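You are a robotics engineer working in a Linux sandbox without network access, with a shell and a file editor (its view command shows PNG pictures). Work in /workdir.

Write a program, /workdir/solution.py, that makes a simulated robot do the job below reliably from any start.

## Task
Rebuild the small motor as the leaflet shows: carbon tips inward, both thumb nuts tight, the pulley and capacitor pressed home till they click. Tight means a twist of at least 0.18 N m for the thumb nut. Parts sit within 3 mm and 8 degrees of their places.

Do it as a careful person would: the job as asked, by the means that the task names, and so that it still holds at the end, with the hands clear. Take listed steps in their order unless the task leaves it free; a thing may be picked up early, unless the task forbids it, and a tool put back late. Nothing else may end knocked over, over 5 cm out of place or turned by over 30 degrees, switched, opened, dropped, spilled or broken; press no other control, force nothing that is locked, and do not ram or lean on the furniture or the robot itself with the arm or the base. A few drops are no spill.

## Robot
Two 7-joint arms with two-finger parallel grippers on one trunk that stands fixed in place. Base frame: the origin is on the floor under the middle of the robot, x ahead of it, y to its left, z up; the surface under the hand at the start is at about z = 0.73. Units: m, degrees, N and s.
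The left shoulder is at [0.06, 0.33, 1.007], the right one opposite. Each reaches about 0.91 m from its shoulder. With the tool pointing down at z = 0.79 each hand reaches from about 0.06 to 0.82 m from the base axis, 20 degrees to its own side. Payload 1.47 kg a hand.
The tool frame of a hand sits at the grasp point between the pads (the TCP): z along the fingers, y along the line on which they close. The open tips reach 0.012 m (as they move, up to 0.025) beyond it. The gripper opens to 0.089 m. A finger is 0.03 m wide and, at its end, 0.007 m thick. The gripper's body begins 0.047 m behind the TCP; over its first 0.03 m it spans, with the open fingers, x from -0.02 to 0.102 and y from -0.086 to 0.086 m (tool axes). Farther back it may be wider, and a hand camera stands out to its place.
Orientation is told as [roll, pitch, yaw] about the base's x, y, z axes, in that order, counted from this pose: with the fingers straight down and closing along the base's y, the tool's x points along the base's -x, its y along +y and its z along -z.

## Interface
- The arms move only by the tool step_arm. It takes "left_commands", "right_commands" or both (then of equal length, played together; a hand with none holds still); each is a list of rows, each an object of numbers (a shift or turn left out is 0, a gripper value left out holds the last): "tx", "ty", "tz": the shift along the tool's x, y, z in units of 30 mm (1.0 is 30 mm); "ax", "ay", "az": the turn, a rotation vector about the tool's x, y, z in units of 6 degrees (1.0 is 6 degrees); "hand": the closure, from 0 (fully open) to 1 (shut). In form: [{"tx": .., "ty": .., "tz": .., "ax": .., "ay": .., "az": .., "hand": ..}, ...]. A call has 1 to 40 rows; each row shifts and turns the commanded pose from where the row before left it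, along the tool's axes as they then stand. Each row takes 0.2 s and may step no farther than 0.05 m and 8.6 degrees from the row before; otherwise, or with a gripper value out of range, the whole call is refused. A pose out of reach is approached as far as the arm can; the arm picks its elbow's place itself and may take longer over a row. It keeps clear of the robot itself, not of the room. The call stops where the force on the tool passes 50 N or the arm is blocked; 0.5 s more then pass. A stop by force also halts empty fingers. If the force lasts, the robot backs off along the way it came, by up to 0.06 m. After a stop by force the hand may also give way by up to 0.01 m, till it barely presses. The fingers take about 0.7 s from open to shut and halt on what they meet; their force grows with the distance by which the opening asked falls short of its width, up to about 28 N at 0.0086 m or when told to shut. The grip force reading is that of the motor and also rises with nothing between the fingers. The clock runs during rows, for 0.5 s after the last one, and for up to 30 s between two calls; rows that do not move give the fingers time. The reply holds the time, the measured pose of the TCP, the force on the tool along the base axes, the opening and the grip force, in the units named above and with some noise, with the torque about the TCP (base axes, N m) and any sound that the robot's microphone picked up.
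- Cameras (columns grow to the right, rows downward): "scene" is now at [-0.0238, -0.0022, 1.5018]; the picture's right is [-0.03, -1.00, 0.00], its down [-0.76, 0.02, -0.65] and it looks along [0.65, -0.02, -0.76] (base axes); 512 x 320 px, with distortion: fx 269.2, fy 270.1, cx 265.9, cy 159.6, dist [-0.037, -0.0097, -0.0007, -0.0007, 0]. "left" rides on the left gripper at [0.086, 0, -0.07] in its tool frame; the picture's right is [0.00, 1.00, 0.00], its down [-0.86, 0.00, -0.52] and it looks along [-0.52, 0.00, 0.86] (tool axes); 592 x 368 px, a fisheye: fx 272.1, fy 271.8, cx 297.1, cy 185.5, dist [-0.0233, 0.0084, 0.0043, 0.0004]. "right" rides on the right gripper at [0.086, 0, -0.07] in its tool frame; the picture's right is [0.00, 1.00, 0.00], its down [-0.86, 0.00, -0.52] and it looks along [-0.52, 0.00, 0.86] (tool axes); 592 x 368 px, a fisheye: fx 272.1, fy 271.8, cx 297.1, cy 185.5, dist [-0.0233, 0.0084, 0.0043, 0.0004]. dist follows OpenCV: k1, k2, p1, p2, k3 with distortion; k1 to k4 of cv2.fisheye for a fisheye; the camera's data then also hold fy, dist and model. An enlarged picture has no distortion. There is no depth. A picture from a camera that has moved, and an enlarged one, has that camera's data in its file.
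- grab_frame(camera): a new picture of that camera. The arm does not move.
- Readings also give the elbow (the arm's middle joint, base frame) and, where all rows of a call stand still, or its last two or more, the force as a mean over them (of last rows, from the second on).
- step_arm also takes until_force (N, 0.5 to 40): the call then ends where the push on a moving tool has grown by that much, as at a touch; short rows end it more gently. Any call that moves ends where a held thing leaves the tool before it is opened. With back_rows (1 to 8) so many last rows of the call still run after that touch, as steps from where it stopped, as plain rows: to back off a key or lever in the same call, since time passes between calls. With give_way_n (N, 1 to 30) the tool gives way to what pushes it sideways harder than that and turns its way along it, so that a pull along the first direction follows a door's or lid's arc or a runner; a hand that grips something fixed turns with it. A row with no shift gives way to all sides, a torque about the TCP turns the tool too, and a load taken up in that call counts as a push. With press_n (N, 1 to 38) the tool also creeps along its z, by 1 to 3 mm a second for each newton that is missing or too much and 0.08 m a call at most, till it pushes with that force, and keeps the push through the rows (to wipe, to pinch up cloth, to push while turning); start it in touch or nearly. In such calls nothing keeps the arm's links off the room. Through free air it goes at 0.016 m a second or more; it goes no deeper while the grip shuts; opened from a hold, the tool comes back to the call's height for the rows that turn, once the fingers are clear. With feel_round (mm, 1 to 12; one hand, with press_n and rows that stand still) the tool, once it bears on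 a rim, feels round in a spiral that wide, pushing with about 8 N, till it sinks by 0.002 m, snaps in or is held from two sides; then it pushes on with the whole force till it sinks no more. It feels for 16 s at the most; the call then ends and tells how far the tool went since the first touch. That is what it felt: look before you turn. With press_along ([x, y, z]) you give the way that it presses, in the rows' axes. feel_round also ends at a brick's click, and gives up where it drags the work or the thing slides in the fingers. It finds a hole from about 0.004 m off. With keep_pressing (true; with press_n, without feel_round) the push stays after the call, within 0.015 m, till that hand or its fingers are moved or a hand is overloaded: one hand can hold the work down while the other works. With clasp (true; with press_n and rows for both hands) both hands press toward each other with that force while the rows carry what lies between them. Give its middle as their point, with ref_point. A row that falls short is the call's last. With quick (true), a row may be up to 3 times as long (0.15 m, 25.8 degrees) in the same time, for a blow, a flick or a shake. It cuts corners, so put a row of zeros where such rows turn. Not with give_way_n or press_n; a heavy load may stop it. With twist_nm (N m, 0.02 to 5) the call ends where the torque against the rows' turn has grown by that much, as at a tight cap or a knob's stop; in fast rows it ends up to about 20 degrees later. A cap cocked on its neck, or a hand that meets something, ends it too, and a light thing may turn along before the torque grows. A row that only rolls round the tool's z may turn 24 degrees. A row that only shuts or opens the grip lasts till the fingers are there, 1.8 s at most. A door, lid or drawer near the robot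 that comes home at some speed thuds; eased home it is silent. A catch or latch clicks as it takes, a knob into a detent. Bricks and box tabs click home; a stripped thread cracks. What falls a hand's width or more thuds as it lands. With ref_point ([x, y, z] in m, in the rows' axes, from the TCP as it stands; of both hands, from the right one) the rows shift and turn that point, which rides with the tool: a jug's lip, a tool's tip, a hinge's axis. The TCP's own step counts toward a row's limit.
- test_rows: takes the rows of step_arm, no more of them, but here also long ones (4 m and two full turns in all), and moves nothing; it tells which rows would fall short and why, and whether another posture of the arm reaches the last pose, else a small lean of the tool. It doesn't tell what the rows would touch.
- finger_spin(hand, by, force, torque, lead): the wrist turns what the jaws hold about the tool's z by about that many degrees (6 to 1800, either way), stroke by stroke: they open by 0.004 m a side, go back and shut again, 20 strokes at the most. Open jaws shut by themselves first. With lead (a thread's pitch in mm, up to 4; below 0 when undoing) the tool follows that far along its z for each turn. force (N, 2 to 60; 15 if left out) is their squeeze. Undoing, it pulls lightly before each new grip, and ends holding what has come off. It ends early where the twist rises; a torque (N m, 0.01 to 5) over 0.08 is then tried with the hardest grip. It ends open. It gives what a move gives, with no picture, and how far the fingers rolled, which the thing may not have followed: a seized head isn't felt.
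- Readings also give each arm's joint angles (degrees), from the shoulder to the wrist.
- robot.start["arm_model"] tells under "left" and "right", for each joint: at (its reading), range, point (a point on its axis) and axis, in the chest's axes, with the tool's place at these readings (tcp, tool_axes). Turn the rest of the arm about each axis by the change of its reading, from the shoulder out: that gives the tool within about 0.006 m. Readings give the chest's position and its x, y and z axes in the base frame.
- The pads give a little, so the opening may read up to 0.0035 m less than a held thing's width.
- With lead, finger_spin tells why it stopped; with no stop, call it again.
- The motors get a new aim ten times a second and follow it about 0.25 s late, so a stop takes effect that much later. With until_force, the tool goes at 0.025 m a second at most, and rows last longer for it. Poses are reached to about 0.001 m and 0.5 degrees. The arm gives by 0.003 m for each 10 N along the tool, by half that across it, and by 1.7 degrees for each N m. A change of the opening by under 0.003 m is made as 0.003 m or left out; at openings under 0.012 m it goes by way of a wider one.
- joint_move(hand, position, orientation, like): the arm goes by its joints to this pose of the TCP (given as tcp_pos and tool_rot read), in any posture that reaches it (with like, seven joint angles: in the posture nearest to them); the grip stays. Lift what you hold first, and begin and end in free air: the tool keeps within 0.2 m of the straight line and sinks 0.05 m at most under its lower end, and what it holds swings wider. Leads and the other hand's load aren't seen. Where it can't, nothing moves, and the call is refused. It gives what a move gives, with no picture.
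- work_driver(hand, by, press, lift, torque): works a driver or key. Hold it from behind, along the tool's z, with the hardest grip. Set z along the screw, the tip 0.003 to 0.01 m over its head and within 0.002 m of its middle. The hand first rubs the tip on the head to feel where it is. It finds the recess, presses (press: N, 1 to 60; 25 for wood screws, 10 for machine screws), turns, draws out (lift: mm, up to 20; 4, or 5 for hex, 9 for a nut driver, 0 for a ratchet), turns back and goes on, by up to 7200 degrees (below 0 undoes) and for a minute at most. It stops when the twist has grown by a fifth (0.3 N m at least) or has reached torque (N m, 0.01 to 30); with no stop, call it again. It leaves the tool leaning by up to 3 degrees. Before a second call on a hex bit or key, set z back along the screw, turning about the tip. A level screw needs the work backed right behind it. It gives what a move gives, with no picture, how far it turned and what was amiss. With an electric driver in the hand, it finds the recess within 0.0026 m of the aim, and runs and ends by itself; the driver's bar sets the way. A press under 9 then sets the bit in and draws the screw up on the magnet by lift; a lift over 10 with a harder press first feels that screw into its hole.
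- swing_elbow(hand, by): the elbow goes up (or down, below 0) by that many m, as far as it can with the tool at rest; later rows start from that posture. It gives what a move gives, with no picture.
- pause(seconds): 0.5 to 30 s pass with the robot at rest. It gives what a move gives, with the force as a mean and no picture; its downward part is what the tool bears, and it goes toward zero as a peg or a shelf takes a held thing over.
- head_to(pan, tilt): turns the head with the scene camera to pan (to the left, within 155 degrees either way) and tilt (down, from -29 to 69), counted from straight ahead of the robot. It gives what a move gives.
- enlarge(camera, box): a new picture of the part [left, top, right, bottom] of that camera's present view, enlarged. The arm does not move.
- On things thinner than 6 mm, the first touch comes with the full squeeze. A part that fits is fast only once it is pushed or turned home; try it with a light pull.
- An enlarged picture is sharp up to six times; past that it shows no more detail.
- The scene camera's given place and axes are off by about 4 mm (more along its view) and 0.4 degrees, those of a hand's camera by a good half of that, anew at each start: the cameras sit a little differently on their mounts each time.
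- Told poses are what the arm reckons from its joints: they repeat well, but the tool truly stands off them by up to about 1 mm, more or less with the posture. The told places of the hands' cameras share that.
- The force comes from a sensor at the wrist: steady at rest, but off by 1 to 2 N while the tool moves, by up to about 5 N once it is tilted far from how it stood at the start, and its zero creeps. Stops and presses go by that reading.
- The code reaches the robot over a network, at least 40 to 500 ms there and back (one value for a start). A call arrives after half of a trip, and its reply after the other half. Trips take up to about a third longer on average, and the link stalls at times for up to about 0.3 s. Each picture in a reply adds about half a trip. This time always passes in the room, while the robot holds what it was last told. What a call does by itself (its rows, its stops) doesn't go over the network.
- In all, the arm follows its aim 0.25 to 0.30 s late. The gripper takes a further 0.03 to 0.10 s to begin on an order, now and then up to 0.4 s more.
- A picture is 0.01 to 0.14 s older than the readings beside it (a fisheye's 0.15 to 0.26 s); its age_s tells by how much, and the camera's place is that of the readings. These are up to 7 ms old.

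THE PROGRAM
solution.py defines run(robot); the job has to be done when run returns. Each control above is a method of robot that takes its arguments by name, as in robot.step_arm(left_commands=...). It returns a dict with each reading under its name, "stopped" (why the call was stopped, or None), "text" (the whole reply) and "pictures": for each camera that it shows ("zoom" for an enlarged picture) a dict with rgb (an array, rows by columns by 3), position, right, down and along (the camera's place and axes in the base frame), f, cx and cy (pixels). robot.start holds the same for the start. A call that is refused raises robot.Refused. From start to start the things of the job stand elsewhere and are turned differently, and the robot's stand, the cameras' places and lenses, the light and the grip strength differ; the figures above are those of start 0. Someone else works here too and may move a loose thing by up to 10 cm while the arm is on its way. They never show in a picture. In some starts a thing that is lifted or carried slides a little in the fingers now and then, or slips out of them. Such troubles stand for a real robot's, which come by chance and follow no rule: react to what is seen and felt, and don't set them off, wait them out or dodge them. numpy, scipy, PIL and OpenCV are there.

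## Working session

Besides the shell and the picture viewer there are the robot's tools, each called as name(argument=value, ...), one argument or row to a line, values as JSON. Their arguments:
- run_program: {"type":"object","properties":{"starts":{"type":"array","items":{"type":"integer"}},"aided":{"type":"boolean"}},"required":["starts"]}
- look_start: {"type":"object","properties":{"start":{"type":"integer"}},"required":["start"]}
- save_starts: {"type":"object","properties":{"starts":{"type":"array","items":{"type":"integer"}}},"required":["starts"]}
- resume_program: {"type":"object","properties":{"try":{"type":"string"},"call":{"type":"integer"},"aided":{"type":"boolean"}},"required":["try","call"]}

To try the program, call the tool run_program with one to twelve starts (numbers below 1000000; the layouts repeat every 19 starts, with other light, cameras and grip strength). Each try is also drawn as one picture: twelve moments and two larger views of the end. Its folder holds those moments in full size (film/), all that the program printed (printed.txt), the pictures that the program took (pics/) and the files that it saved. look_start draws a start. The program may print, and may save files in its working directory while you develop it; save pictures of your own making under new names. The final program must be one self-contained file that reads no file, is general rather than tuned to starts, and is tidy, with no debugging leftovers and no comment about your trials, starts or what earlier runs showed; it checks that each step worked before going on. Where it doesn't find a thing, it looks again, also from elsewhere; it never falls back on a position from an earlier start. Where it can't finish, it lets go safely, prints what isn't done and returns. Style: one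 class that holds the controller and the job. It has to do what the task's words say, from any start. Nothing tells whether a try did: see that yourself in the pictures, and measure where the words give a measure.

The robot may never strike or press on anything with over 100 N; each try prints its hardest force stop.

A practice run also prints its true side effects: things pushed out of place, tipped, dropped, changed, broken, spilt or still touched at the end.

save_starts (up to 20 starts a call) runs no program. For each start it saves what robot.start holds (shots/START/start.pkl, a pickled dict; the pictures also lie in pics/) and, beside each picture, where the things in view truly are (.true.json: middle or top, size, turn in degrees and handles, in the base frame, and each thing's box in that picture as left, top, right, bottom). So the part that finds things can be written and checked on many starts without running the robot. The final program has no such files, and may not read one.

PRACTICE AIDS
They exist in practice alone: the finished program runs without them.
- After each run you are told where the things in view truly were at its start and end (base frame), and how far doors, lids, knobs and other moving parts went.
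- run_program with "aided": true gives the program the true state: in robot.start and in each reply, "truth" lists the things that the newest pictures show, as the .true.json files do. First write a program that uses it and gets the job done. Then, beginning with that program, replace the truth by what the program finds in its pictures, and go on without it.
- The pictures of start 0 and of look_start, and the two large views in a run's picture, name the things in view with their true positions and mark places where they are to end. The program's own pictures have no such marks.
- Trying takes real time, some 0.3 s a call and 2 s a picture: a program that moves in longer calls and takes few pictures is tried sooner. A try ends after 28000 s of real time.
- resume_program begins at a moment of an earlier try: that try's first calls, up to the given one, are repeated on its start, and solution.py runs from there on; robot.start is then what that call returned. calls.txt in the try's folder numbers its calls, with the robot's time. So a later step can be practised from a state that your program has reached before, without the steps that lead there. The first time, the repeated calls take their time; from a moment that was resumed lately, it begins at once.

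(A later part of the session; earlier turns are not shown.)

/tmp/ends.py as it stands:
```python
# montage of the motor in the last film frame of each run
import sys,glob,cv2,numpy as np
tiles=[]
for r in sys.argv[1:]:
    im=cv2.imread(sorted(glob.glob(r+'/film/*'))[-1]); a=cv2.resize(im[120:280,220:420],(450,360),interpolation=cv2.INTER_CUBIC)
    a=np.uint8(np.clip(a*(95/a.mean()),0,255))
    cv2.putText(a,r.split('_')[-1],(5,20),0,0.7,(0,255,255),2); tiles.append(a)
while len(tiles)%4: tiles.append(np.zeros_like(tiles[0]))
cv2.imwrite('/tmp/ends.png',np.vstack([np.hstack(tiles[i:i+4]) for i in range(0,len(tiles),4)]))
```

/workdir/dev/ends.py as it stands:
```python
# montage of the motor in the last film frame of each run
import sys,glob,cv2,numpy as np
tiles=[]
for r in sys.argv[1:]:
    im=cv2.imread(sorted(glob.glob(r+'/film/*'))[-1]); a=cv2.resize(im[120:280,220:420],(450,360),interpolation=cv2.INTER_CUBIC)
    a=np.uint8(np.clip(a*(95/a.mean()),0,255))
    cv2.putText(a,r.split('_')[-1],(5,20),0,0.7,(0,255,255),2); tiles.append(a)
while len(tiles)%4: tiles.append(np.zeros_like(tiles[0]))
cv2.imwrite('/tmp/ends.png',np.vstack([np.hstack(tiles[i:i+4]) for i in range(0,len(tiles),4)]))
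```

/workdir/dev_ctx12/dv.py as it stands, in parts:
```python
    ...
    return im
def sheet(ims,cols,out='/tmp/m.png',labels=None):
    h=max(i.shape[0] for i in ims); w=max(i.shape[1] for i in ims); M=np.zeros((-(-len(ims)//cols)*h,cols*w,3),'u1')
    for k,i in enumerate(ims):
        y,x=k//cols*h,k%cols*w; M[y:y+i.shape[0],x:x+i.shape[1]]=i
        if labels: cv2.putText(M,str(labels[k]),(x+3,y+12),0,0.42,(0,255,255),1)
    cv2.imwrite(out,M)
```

```bash
cd /workdir && python dev/ends.py runs/040_*; ls runs/040_start232; ls runs/040_start232/film; head -c 1500 runs/040_start232/calls.txt; echo; sed -n 60,135p runs/040_start232/calls.txt | cut -c1-220
```

```text
calls.txt
film
film.png
pics
printed.txt
solution.py
00_0s.png
01_45s.png
02_82s.png
03_170s.png
04_248s.png
05_358s.png
06_451s.png
07_660s.png
08_938s.png
09_1238s.png
10_1384s.png
11_1582s.png
1 8.8 s step_arm
2 10.8 s step_arm
3 19.7 s step_arm
4 23.3 s step_arm
5 25.5 s joint_move
6 26.8 s head_to
7 27.1 s enlarge
8 34.1 s step_arm
9 34.4 s enlarge
10 40.4 s step_arm
11 40.7 s enlarge
12 45.2 s step_arm
13 45.5 s enlarge
14 51.6 s step_arm
15 51.9 s enlarge
16 56.2 s step_arm
17 56.5 s enlarge
18 66.2 s step_arm
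19 70.6 s step_arm
20 70.9 s enlarge
21 76.9 s step_arm
22 77.2 s enlarge
23 81.6 s step_arm
24 81.9 s enlarge
25 88.2 s step_arm
26 88.5 s enlarge
27 92.7 s step_arm
28 93.0 s enlarge
29 102.3 s step_arm
30 104.4 s joint_move
31 104.7 s enlarge
32 105.1 s enlarge
33 105.5 s enlarge
34 140.9 s step_arm
35 141.2 s enlarge
36 148.8 s step_arm
37 149.1 s enlarge
38 150.9 s step_arm
39 153.5 s step_arm
40 154.8 s step_arm
41 160.3 s step_arm
42 160.6 s enlarge
43 161.3 s enlarge
44 162.8 s step_arm
45 168.6 s step_arm
46 169.8 s step_arm
47 171.0 s step_arm
48 172.2 s step_arm
49 174.0 s step_arm
50 175.2 s step_arm
51 177.9 s step_arm
52 178.2 s enlarge
53 182.0 s step_arm
54 182.3 s enlarge
55 190.3 s step_arm
56 192.2 s joint_move
57 196.6 s step_arm
58 196.9 s enlarge
59 209.4 s step_arm
60 212.5 s step_arm
61 215.7 s joint_move
62 217.9 s joint_move
63 220.9 s step_arm
64 221.2 s enlarge
65 223.1 s step_arm
66 225.7 s step_arm
67 226.9 s step_arm
68 231.0 s step_arm
69 231.3 s enlarge
70 231.8 s enlarge
71 234.7 s step_arm
72 235.9 s step_arm
73 237.1 s step_arm
74 238.3 s step_arm
75 245.5 s step_arm
76 246.5 s step_arm
77 247.7 s step_arm
78 250.2 s st
60 212.5 s step_arm
61 215.7 s joint_move
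62 217.9 s joint_move
63 220.9 s step_arm
64 221.2 s enlarge
65 223.1 s step_arm
66 225.7 s step_arm
67 226.9 s step_arm
68 231.0 s step_arm
69 231.3 s enlarge
70 231.8 s enlarge
71 234.7 s step_arm
72 235.9 s step_arm
73 237.1 s step_arm
74 238.3 s step_arm
75 245.5 s step_arm
76 246.5 s step_arm
77 247.7 s step_arm
78 250.2 s step_arm
79 250.5 s enlarge
80 258.9 s step_arm
81 259.2 s enlarge
82 266.5 s step_arm
83 266.8 s enlarge
84 268.5 s step_arm
85 271.1 s step_arm
86 272.3 s step_arm
87 277.0 s step_arm
88 277.3 s enlarge
89 277.9 s enlarge
90 279.3 s step_arm
91 284.3 s step_arm
92 285.5 s step_arm
93 286.7 s step_arm
94 287.9 s step_arm
95 290.6 s step_arm
96 292.0 s step_arm
97 292.3 s enlarge
98 293.8 s step_arm
99 296.3 s step_arm
100 297.7 s step_arm
101 298.0 s enlarge
102 299.5 s step_arm
103 300.7 s step_arm
104 301.9 s step_arm
105 304.4 s step_arm
106 305.7 s step_arm
107 308.1 s step_arm
108 308.4 s enlarge
109 312.0 s step_arm
110 312.3 s enlarge
111 319.2 s step_arm
112 319.5 s enlarge
113 327.2 s step_arm
114 327.5 s enlarge
115 329.4 s step_arm
116 332.0 s step_arm
117 333.2 s step_arm
118 338.7 s step_arm
119 343.4 s step_arm
120 343.7 s enlarge
121 344.1 s enlarge
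122 344.5 s enlarge
123 358.3 s step_arm
124 358.6 s enlarge
125 377.6 s step_arm
126 381.4 s step_arm
127 381.8 s enlarge
128 390.3 s step_arm
129 390.6 s enlarge
130 398.8 s step_arm
131 399.1 s enlarge
132 407.4 s step_arm
133 411.1 s step_arm
134 411.4 s enlarge
135 419.5 s step_arm
```

View /workdir/runs/040_start232/film.png

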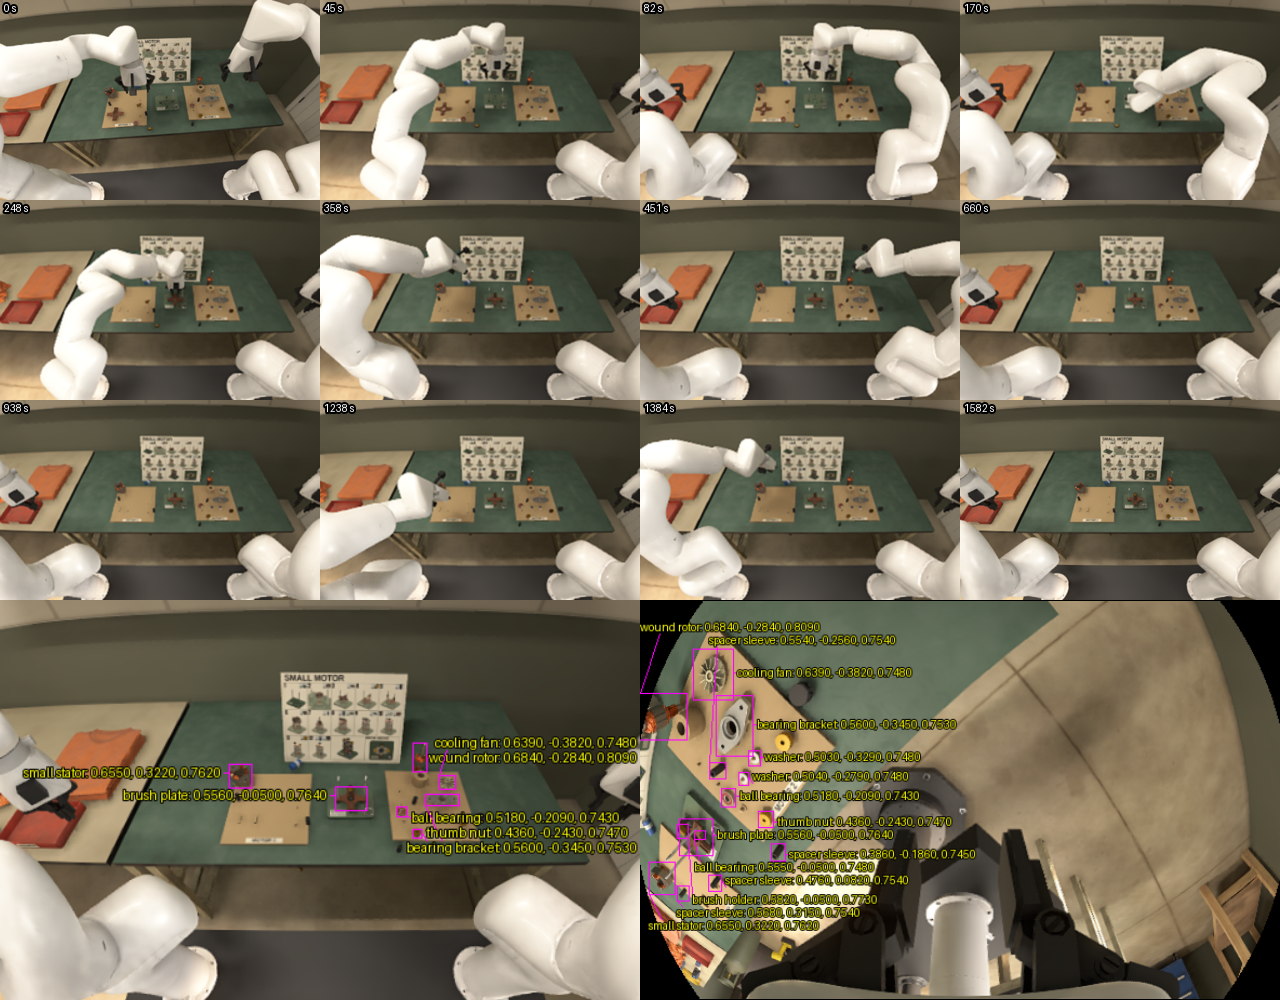

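```bash
cd /workdir && ls runs/040_start232/pics | grep -E '^(0[89][0-9]|1[0-2][0-9])_' | grep png | tr '\n' ' '; cat runs/040_start232/pics/120_*.json | head -c 1200; cat > /tmp/mont.py <<'E'
import sys,glob,cv2,numpy as np
run=sys.argv[1]; ims=[]
for a in sys.argv[2:]:
    for f in sorted(glob.glob(f'/workdir/runs/{run}/pics/{a}*.png')):
        im=cv2.imread(f); s=440/max(im.shape[:2]); im=cv2.resize(im,None,fx=s,fy=s); c=np.zeros((440,440,3),'u1'); c[:im.shape[0],:im.shape[1]]=im
        cv2.putText(c,f.split('/')[-1][:-4],(4,18),0,0.6,(0,255,255),2); ims.append(c)
while len(ims)%4: ims.append(np.zeros((440,440,3),'u1'))
cv2.imwrite('/tmp/m.png',np.vstack([np.hstack(ims[i:i+4]) for i in range(0,len(ims),4)]))
E
```

```text
084_zoom.png 089_zoom.png 090_zoom.png 101_zoom.png 103_zoom.png 106_zoom.png 111_zoom.png 112_zoom.png 121_zoom.png 125_zoom.png cat: 'runs/040_start232/pics/120_*.json': No such file or directory
```

```bash
cd /workdir && ls runs/040_start232/pics | grep png | tr '\n' ' '; echo; cat runs/040_start232/pics/084_zoom.json; echo; awk '$4=="enlarge"{n++; print n, $0}' runs/040_start232/calls.txt | sed -n 20,45p; cat dev/z_dev.py | head -120
```

```text
000_left.png 000_right.png 000_scene.png 010_zoom.png 013_zoom.png 016_zoom.png 018_zoom.png 022_zoom.png 024_zoom.png 028_zoom.png 031_zoom.png 033_zoom.png 037_zoom.png 039_zoom.png 043_zoom.png 044_zoom.png 045_zoom.png 048_zoom.png 051_zoom.png 057_zoom.png 058_zoom.png 068_zoom.png 071_zoom.png 076_zoom.png 084_zoom.png 089_zoom.png 090_zoom.png 101_zoom.png 103_zoom.png 106_zoom.png 111_zoom.png 112_zoom.png 121_zoom.png 125_zoom.png 133_zoom.png 135_zoom.png 138_zoom.png 140_zoom.png 147_zoom.png 148_zoom.png 149_zoom.png 152_zoom.png 156_zoom.png 158_zoom.png 161_zoom.png 164_zoom.png 166_zoom.png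 169_zoom.png 171_zoom.png 174_zoom.png 177_zoom.png 179_zoom.png 181_zoom.png 183_zoom.png 184_zoom.png 185_zoom.png 188_zoom.png 196_zoom.png 199_zoom.png 201_zoom.png 205_zoom.png 208_zoom.png 210_zoom.png 212_zoom.png 215_zoom.png 217_zoom.png 220_zoom.png 222_zoom.png 224_zoom.png 225_zoom.png 226_zoom.png 228_zoom.png 236_zoom.png 238_zoom.png 241_zoom.png 245_zoom.png 247_zoom.png 249_zoom.png 251_zoom.png 255_zoom.png 257_zoom.png 259_zoom.png 261_zoom.png 263_zoom.png 264_zoom.png 265_zoom.png 268_zoom.png 271_zoom.png 274_zoom.png 276_zoom.png 279_zoom.png 281_zoom.png 283_zoom.png 285_zoom.png 289_zoom.png 291_zoom.png 293_zoom.png 295_zoom.png 297_zoom.png 298_zoom.png 299_zoom.png 301_zoom.png 305_zoom.png 307_zoom.png 309_zoom.png 312_zoom.png 314_zoom.png 317_zoom.png 319_zoom.png 322_zoom.png 324_zoom.png 326_zoom.png 328_zoom.png 331_zoom.png 332_zoom.png 333_zoom.png 336_zoom.png 339_zoom.png 341_zoom.png 343_zoom.png 346_zoom.png 349_zoom.png 351_zoom.png 353_zoom.png 356_zoom.png 358_zoom.png 360_zoom.png 362_zoom.png 364_zoom.png 365_zoom.png 366_zoom.png 369_zoom.png 372_zoom.png 374_zoom.png 380_zoom.png 385_zoom.png 387_zoom.png 389_zoom.png 391_zoom.png 394_zoom.png 396_zoom.png 398_zoom.png 400_zoom.png 402_zoom.png 403_zoom.png 404_zoom.png 407_zoom.png 414_zoom.png 416_zoom.png 418_zoom.png 422_zoom.png 425_zoom.png 427_zoom.png 429_zoom.png 433_zoom.png 435_zoom.png 437_zoom.png 439_zoom.png 441_zoom.png 442_zoom.png 443_zoom.png 445_zoom.png 453_zoom.png 455_zoom.png 457_zoom.png 461_zoom.png 463_zoom.png 465_zoom.png 467_zoom.png 471_zoom.png 473_zoom.png 475_zoom.png 477_zoom.png 
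{"position": [0.622, 0.2679, 0.874], "right": [-0.0002, -1.0, 0.0024], "down": [-0.8553, 0.0015, 0.5181], "along": [-0.5181, -0.002, -0.8553], "f": 674.2, "cx": 296.2, "cy": 114.6, "age_s": 0.22}
20 54 182.3 s enlarge
21 58 196.9 s enlarge
22 64 221.2 s enlarge
23 69 231.3 s enlarge
24 70 231.8 s enlarge
25 79 250.5 s enlarge
26 81 259.2 s enlarge
27 83 266.8 s enlarge
28 88 277.3 s enlarge
29 89 277.9 s enlarge
30 97 292.3 s enlarge
31 101 298.0 s enlarge
32 108 308.4 s enlarge
33 110 312.3 s enlarge
34 112 319.5 s enlarge
35 114 327.5 s enlarge
36 120 343.7 s enlarge
37 121 344.1 s enlarge
38 122 344.5 s enlarge
39 124 358.6 s enlarge
40 127 381.8 s enlarge
41 129 390.6 s enlarge
42 131 399.1 s enlarge
43 134 411.4 s enlarge
44 136 419.8 s enlarge
45 138 427.6 s enlarge


# ======== dev only
import pickle, time, traceback, sys, base64, zlib
_LOG = open("log.txt", "w")
_N = [0, 0.0, 0]; _TF = open("truth.pkl", "wb")
def L(*a):
    _LOG.write("[%d %.0f] " % (_N[0], _N[1]) + " ".join(str(np.round(x, 2)) if isinstance(x, (np.ndarray, float, np.floating)) else str(x) for x in a) + "\n"); _LOG.flush()
np.set_printoptions(suppress=True, linewidth=200)
def _pd(T):
    return "%s z%s yaw%.1f" % (np.round(T[:3, 3], 1), np.round(T[:3, 2], 3), np.degrees(np.arctan2(T[1, 0], T[0, 0])))
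def _slim(o):
    if isinstance(o, SimpleNamespace):
        if hasattr(o, "planes"): return ("SHAPE", [k for k, v in SHAPES.items() if v is o][0])
        return SimpleNamespace(**{k: (v.astype(np.uint8) if k == "rgb" else {} if k == "cache" else _slim(v)) for k, v in vars(o).items()})
    if isinstance(o, dict): return {k: _slim(v) for k, v in o.items()}
    if isinstance(o, list): return [_slim(v) for v in o]
    return o
def _fat(o):
    if isinstance(o, tuple) and len(o) == 2 and isinstance(o[0], str) and o[0] == "SHAPE": return SHAPES[o[1]]
    if isinstance(o, SimpleNamespace): return SimpleNamespace(**{k: v.astype(np.float32) if k == "rgb" else _fat(v) for k, v in vars(o).items()})
    if isinstance(o, dict): return {k: _fat(v) for k, v in o.items()}
    if isinstance(o, list): return [_fat(v) for v in o]
    return o
def _state(b): return _slim({k: v for k, v in vars(b).items() if k != "robot"})
_call = MotorBuilder.call
def call(self, control, **a):
    try: r = _call(self, control, **a)
    except _RuntimeError: _N[0] += 1; raise
    _N[0] += 1; _N[1] = r.get("t", _N[1])
    if r.get("truth"): _TR[0] = r["truth"]; pickle.dump((_N[0], r["truth"]), _TF); _TF.flush()
    if control == "enlarge": return r
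    h = a.get("hand") or ("left" if "left_commands" in a else "right" if "right_commands" in a else None)
    arm = self.arms.get(h); extra = {k: v for k, v in a.items() if "commands" not in k and k != "hand"}
    snd = [l for l in r["text"].split("\n") if not l.startswith(("left_", "right_", "t:", "chest", "head", "truth")) and "joints allow" not in l]
    if control == "finger_spin": snd.append(str(r.get("fingers rolled")))
    if arm is None: L(control, extra, snd)
    else: L(" ", control[:6], h[0], len(a.get(h + "_commands", [])), extra or "", np.round(arm.tool[:3, 3], 1), "F", np.round(arm.force, 1), "M", arm.torque, "w%.1f" % arm.width, np.round(arm.joints).astype(int) if twisted(arm.joints) else "", *[l.replace("the force on the tool changed by as much as was asked; the commanded pose now lies on the row's line, as far along as the tool got", "FORCE") for l in snd if l.strip()])
    return r
MotorBuilder.call = call
_drive = MotorBuilder.drive
def drive(self, arm, poses, **o):
    r = _drive(self, arm, poses, **o); d = difference(arm.tool, poses[-1])
    if norm(d[:3]) > 0.9 or norm(d[3:]) > 0.006: L("     off", np.round(d[:3], 1), np.round(np.degrees(d[3:]), 1))
    return r
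MotorBuilder.drive = drive
_zoom = MotorBuilder.zoom
def zoom(self, camera, box, mount):
    v = _zoom(self, camera, box, mount); v.n = _N[0]
    st = _state(self); st.pop("head", None)
    pickle.dump((_slim(v), st, sys._getframe(2).f_code.co_name, camera), open("v%03d.pkl" % v.n, "wb")); L("  view", camera, np.round(box), sys._getframe(2).f_code.co_name)
    return v
MotorBuilder.zoom = zoom
_sharp = sharp_fit
def sharp_fit(shape, T, view, *a, **k):
    f = _sharp(shape, T, view, *a, **k); who = sys._getframe(1).f_code.co_name
    if who not in ("locate_resting", "<listcomp>", "<lambda>", "follow_up", "calibrate_hand", "calibrate_head"):
        d = difference(f.T, T); L("    fit", who, [k for k, v in SHAPES.items() if v is shape][0], "sup%.2f sc%.2f" % (f.support, f.score), _pd(f.T), "d", np.round(d[:3], 1), np.round(np.degrees(d[3:]), 1))
    return f
def _wrap(name, after):
    f = getattr(MotorBuilder, name)
    def g(self, *a, **k):
        t0 = time.process_time(); r = f(self, *a, **k); after(self, r, time.process_time() - t0, *a); return r
    setattr(MotorBuilder, name, g)
def _gd(o):
    t = o.tool; return "yaw%.0f lean%.0f roll%.0f c%.1f l%.1f" % (np.degrees(np.arctan2(t[1, 1], t[0, 1])) - 90, np.degrees(np.arcsin(t[2, 0])), np.degrees(np.arcsin(t[2, 1])), o.cost, o.lift)
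def _md(m): return "%s %s" % (np.round(m[:3, 3], 2), np.round(rotvec(m[:3, :3]), 2))
_wrap("plan", lambda s, r, t, part, *a: r[2] is None or L("    plan", part.kind, "%.1f" % r[0], r[1].hand, "w", r[1].hold.width, np.round(r[1].hold.T[:3, 3]), _gd(r[1]), "|", _gd(r[2]), "" if getattr(r[2], "final", 0) else "STAGE"))
_wrap("note", lambda s, r, t, part, *a: L("    note", part.kind, "sc%.2f" % part.score, np.round(middle_of(part), 1), "z%s" % np.round(part.T[:3, 2], 2), _tr(part)))
_wrap("calibrate_hand", lambda s, r, t, arm: L("MOUNT", arm.name, _md(arm.mount), "base", _pd(s.base.T)))
_wrap("calibrate_head", lambda s, r, t, v: L("MOUNT head", _md(s.head_mount), *[k + " " + _pd(f.T) for k, f in s.fixtures.items()]))
_wrap("find_parts", lambda s, r, t, *a: L("PARTS %.0fs" % t, *["%s %.2f %s up%.1f;" % (p.kind, p.score, np.round(middle_of(p)).astype(int), p.T[2, 2]) for p in s.loose if p.kind in a[1]]))
_TR = [[]]
_NM = {'ball bearing':'bearing','brush plate':'plate','brush holder':'holder','spacer sleeve':'sleeve','small stator':'stator','wound rotor':'rotor','cooling fan':'fan','bearing bracket':'bracket','thumb nut':'nut'}
def _tr(part):
    c = [t for t in _TR[0] if _NM.get(t["name"], t["name"]) == part.kind and "centre" in t]
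    if not c: return ""
    t = min(c, key=lambda t: norm(1000 * np.array(t["centre"]) - middle_of(part)))
    return "ERR%s tilt %.1f/%s" % (np.round(middle_of(part) - 1000 * np.array(t["centre"]), 1), angle_between(part.T[:3, 2], Z), t.get("tilt"))
def _sight(s, r, t, arm):
    p = arm.load; c = pose(p.shape.middle); d = difference(p.grip @ c, p.taken @ c); L("    sight", p.kind, np.round(d[:3], 1), np.round(np.degrees(d[3:]), 1), _tr(p))
_wrap("sight", _sight)
def _glimpse(s, arm):
    px = raw_pixel(s.lenses["scene"], s.head.T, middle_of(arm.load)); c = np.clip(px - (48, 26), 0, (416, 260)); s.zoom("scene", (*c, *(c + (96, 60))), s.head_mount)
_wrap("sight", lambda s, r, t, arm: GLIMPSE and _glimpse(s, arm))
GLIMPSE = False
_held = fit_held
def fit_held(*a):
    f = _held(*a); L("    held sup%.2f sc%.2f" % (f.support, f.score)); return f
_wrap("lower", lambda s, r, t, arm, seat, place, end, free: L("    SHORT %.1f gate %.1f end %.1f dF" % (r, place.gates[0], end), np.round(arm.force - free, 1)))
_wrap("free_spots", lambda s, r, t, *a: L("    spots", *[np.round(p) for p in r]))
_sits = sits_at
def sits_at(shape, T, view):
    r = _sits(shape, T, view); L("    SITS", r, len(view), _tr(SimpleNamespace(kind=[k for k, v in SHAPES.items() if v is shape][0], T=T, shape=shape))); return r
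_locate = locate
def locate(*a):
    f = _locate(*a); f and (f.score < 0.9) and L("    locate sc%.2f sup%.2f" % (f.score, f.support)); return f
_follow = follow_up
def follow_up(*a):
    f = _follow(*a); (f.score < 0.9) and L("    follow sc%.2f sup%.2f" % (f.score, f.support)); return f
def _guard(name):
    f = getattr(MotorBuilder, name)
    def g(self, *a):
        k = len(self.built)
        if name != "prepare":
            L("==== STEP", k, KINDS[k], "call", _N[0], name if name != "fit" else "")
            self._recover = name == "recover"
            pickle.dump((_N[0], _state(self)), open("state%02d%s.pkl" % (k, "_%d" % _N[0] if self.setbacks else ""), "wb"))
            if k >= UNTIL: raise KeyboardInterrupt
        try: return f(self, *a)
        except RuntimeError: raise
        except Exception: L("!!!! ERROR", traceback.format_exc()); print(traceback.format_exc()[-500:]); raise
    setattr(MotorBuilder, name, g)
for _name in ("fit", "recover", "prepare"): _guard(_name)
SABOTAGE = []
_come = MotorBuilder.come_over
def come_over(self, arm, leave, place):
    if arm.load.kind in SABOTAGE:
        SABOTAGE.remove(arm.load.kind); s = np.random.default_rng(int(arm.aim[0, 3] * 10)).uniform(0, 0.85)
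        goal = self.raised(arm, pose(arm.aim[:3, 3] * (1 - s) + leave.tool[:3, 3] * s, arm.aim[:3, :3])[None])[0]
```

```bash
cd /workdir && python /tmp/mont.py 040_start232 103 106 111 112 121 125 133 135 138 140 147 148 && for n in 103 106 111 112 121 125 133 135 138 140 147 148 149; do echo $n $(cut -c1-45 runs/040_start232/pics/${n}_zoom.json); done
```

```text
103 {"position": [0.5886, 0.0845, 1.0353], "right
106 {"position": [0.3868, -0.0361, 0.8668], "righ
111 {"position": [0.6562, -0.0526, 0.9799], "righ
112 {"position": [0.6562, -0.0526, 0.9799], "righ
121 {"position": [0.6829, -0.0499, 0.8775], "righ
125 {"position": [0.6809, -0.0498, 0.8776], "righ
133 {"position": [0.6845, -0.0498, 0.9956], "righ
135 {"position": [0.5859, 0.1583, 1.0363], "right
138 {"position": [0.7426, 0.2135, 1.0362], "right
140 {"position": [0.5612, 0.1089, 0.9106], "right
147 {"position": [-0.0262, 0.0001, 1.4984], "righ
148 {"position": [-0.0262, 0.0001, 1.4984], "righ
149 {"position": [-0.0262, 0.0001, 1.4984], "righ
```

View /tmp/m.png

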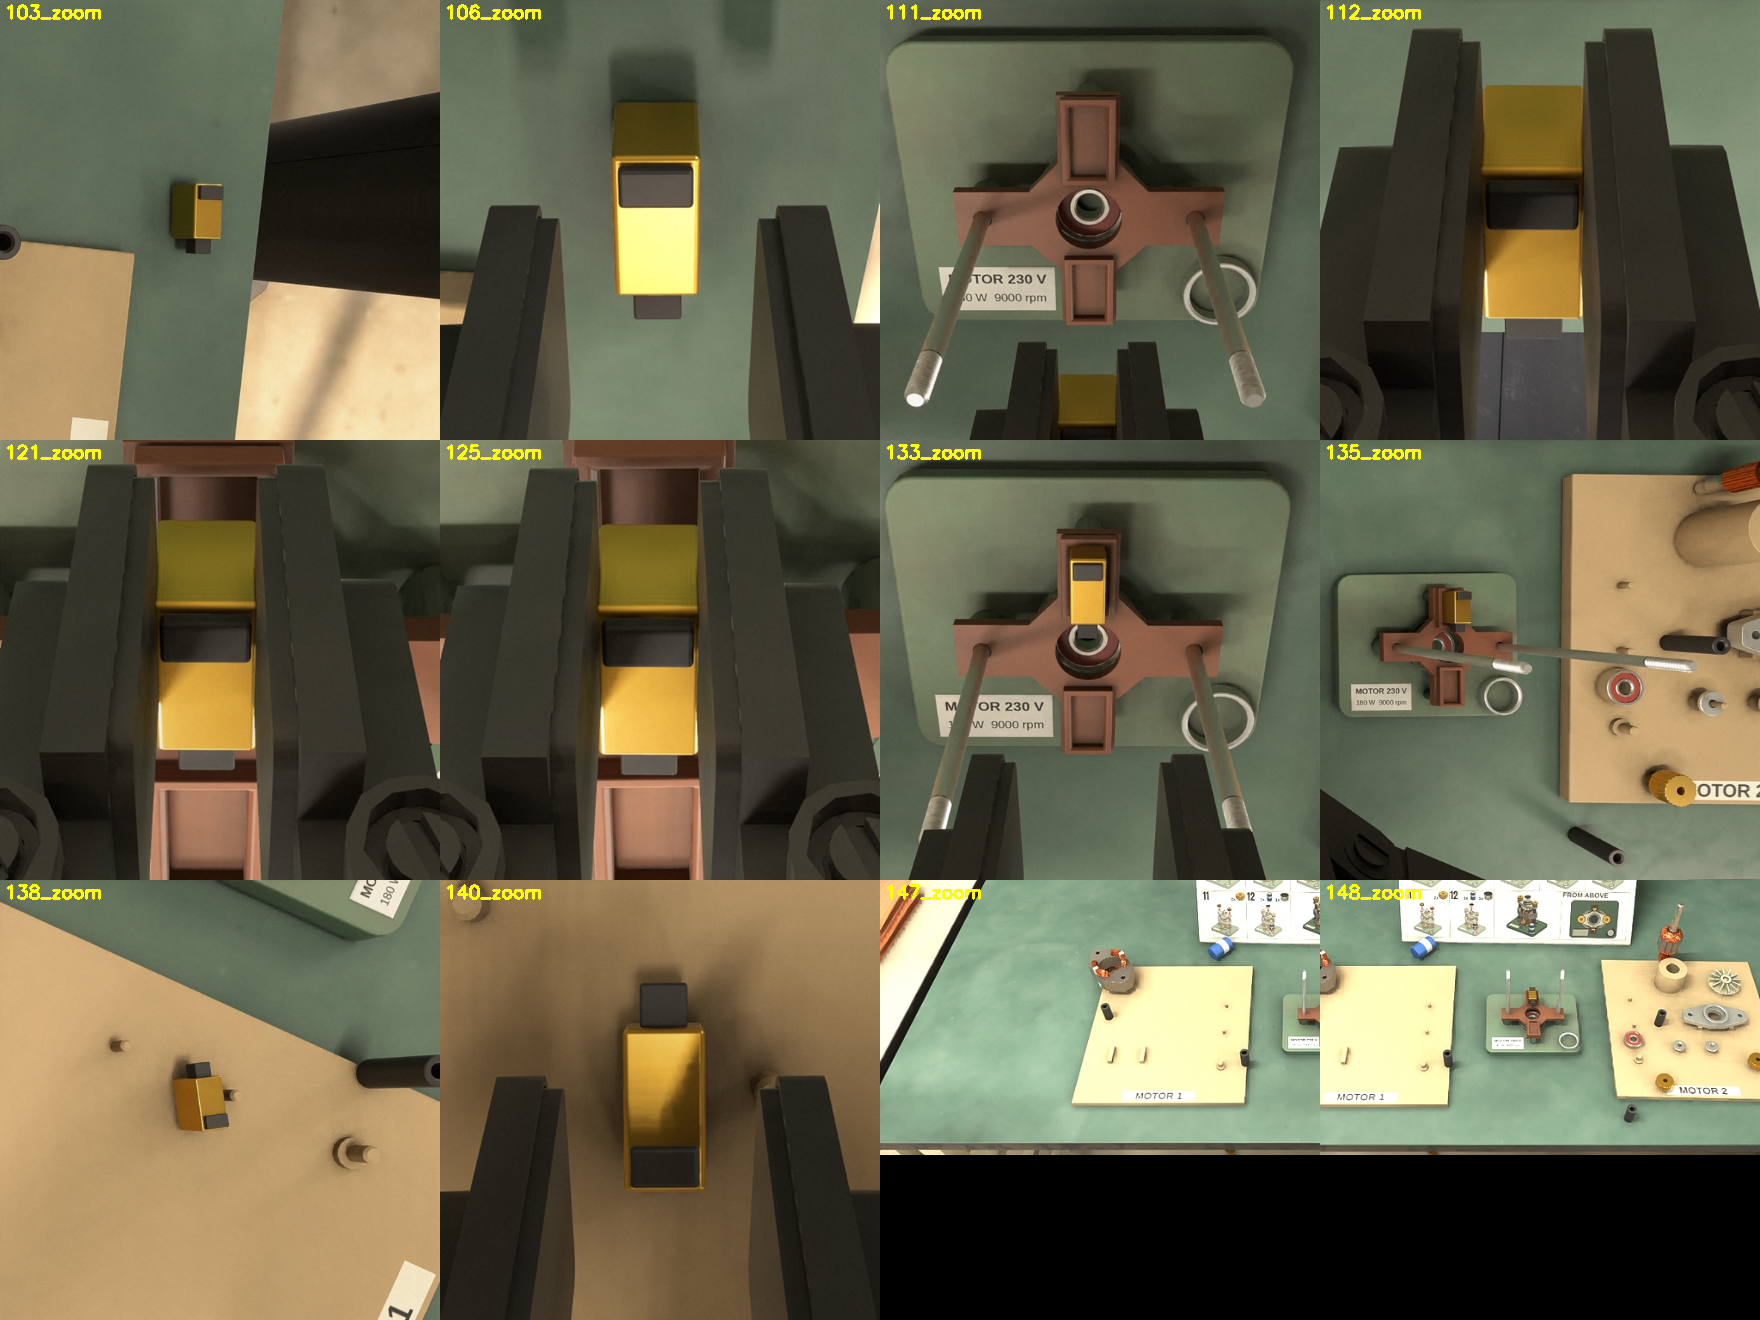

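```bash
cd /workdir && cp solution.py /tmp/final1.py && cat > solution.py <<'E'
def run(robot):
    print(robot.start["text"][:1500])
E
sed -n 1,836p runs/040_start225/calls.txt | awk '{print $1,$2,$4}' | tr '\n' ';' | sed 's/step_arm/s/g; s/enlarge/e/g; s/joint_move/J/g; s/finger_spin/SPIN/g' | cut -c1-200; ls runs/040_start225/film
```

```text
1 8.7 s;2 11.1 s;3 19.9 s;4 22.6 s;5 24.6 J;6 25.8 head_to;7 25.9 e;8 32.4 s;9 32.6 e;10 38.5 s;11 38.7 e;12 43.0 s;13 43.1 e;14 49.2 s;15 49.4 e;16 53.5 s;17 53.7 e;18 63.0 s;19 68.0 s;20 68.1 e;21 7
00_0s.png
01_49s.png
02_155s.png
03_238s.png
04_358s.png
05_496s.png
06_760s.png
07_1055s.png
08_1302s.png
09_1528s.png
10_1970s.png
11_2210s.png
```

resume_program(
  try="040_start232",
  call=118,
)

```text
start 232: the program ran to its end; ended at 339 s after 0 calls; force stops 0; side effects: mo brush on the floor; picture: runs/041_start232/film.png
truly, at the start (base frame, m): ball bearing middle [0.42, 0.143, 0.743], turned -95.0 degrees; ball bearing middle [0.518, -0.209, 0.743], turned 121.0 degrees; brush plate middle [0.49, 0.27, 0.751], turned -90.0 degrees; brush holder middle [0.55, 0.127, 0.747], turned 32.0 degrees; brush holder middle [0.379, 0.062, 0.738], turned -175.0 degrees; spacer sleeve middle [0.476, 0.082, 0.754], turned -17.0 degrees; spacer sleeve middle [0.568, 0.315, 0.754], turned -32.0 degrees; spacer sleeve middle [0.554, -0.256, 0.754], turned 69.0 degrees; spacer sleeve middle [0.386, -0.186, 0.745], turned -161.0 degrees; small stator middle [0.655, 0.322, 0.762], turned -137.0 degrees; wound rotor middle [0.684, -0.284, 0.809], turned -30.0 degrees; cooling fan middle [0.639, -0.382, 0.748], turned -91.0 degrees; bearing bracket middle [0.56, -0.345, 0.753], turned -91.0 degrees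; washer middle [0.504, -0.279, 0.748], turned -91.0 degrees; washer middle [0.503, -0.329, 0.748], turned -91.0 degrees; thumb nut middle [0.436, -0.243, 0.747], turned -142.0 degrees
truly, at the end (base frame, m): ball bearing middle [0.555, -0.05, 0.748], turned -168.0 degrees; ball bearing middle [0.518, -0.209, 0.743], turned 121.0 degrees; brush plate middle [0.556, -0.05, 0.764], turned -90.0 degrees; brush holder middle [0.256, -0.148, 0.406], turned 133.0 degrees; brush holder middle [0.582, -0.05, 0.773], turned -90.0 degrees; spacer sleeve middle [0.476, 0.082, 0.754], turned -17.0 degrees; spacer sleeve middle [0.568, 0.315, 0.754], turned -32.0 degrees; spacer sleeve middle [0.554, -0.256, 0.754], turned 69.0 degrees; spacer sleeve middle [0.386, -0.186, 0.745], turned -161.0 degrees; small stator middle [0.655, 0.322, 0.762], turned -137.0 degrees; wound rotor middle [0.684, -0.284, 0.809], turned -30.0 degrees; cooling fan middle [0.639, -0.382, 0.748], turned -91.0 degrees; bearing bracket middle [0.56, -0.345, 0.753], turned -91.0 degrees; washer middle [0.504, -0.279, 0.748], turned -91.0 degrees; washer middle [0.503, -0.329, 0.748], turned -91.0 degrees; thumb nut middle [0.436, -0.243, 0.747], turned -142.0 degrees
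t: 338.7
left_tcp_pos: [0.484, -0.0504, 0.9125]
left_tool_rot: [0.0, 30.2, 179.7]
left_force: [0.2, 0.2, 0.4]
left_torque: [0.01, 0.03, 0.01]
left_grip_width: 0.002
left_grasp_force: 0.0
left_joint angles: [-0.1, 17.9, 51.0, 117.7, -57.0, 43.3, 87.4]
left_elbow: [0.1811, 0.2889, 1.2761]
right_tcp_pos: [0.3298, -0.58, 1.0101]
right_tool_rot: [0.1, 0.1, 137.2]
right_force: [0.6, -0.2, 0.4]
right_torque: [0.05, 0.11, 0.01]
right_grip_width: 0.0343
right_grasp_force: 0.0
right_joint angles: [-41.1, -21.2, -1.5, 130.9, -0.6, 70.2, 0.6]
right_elbow: [0.016, -0.2941, 1.2992]
left joints allow a turn about the tool's z of: [270.0, -90.0]
chest position: [-0.0001, -0.0, 1.0069]
chest axes: [[1.0, 0.0, 0.0], [0.0, 1.0, -0.0001], [0.0, 0.0001, 1.0]]
head pan, tilt: [0.1, 52.1]
heard: thud
stopped in row 23 (left hand): the held thing left the tool; the commanded pose is now the measured one
```

```bash
cd /workdir && cp /tmp/final1.py solution.py
```

```text
(no output)
```

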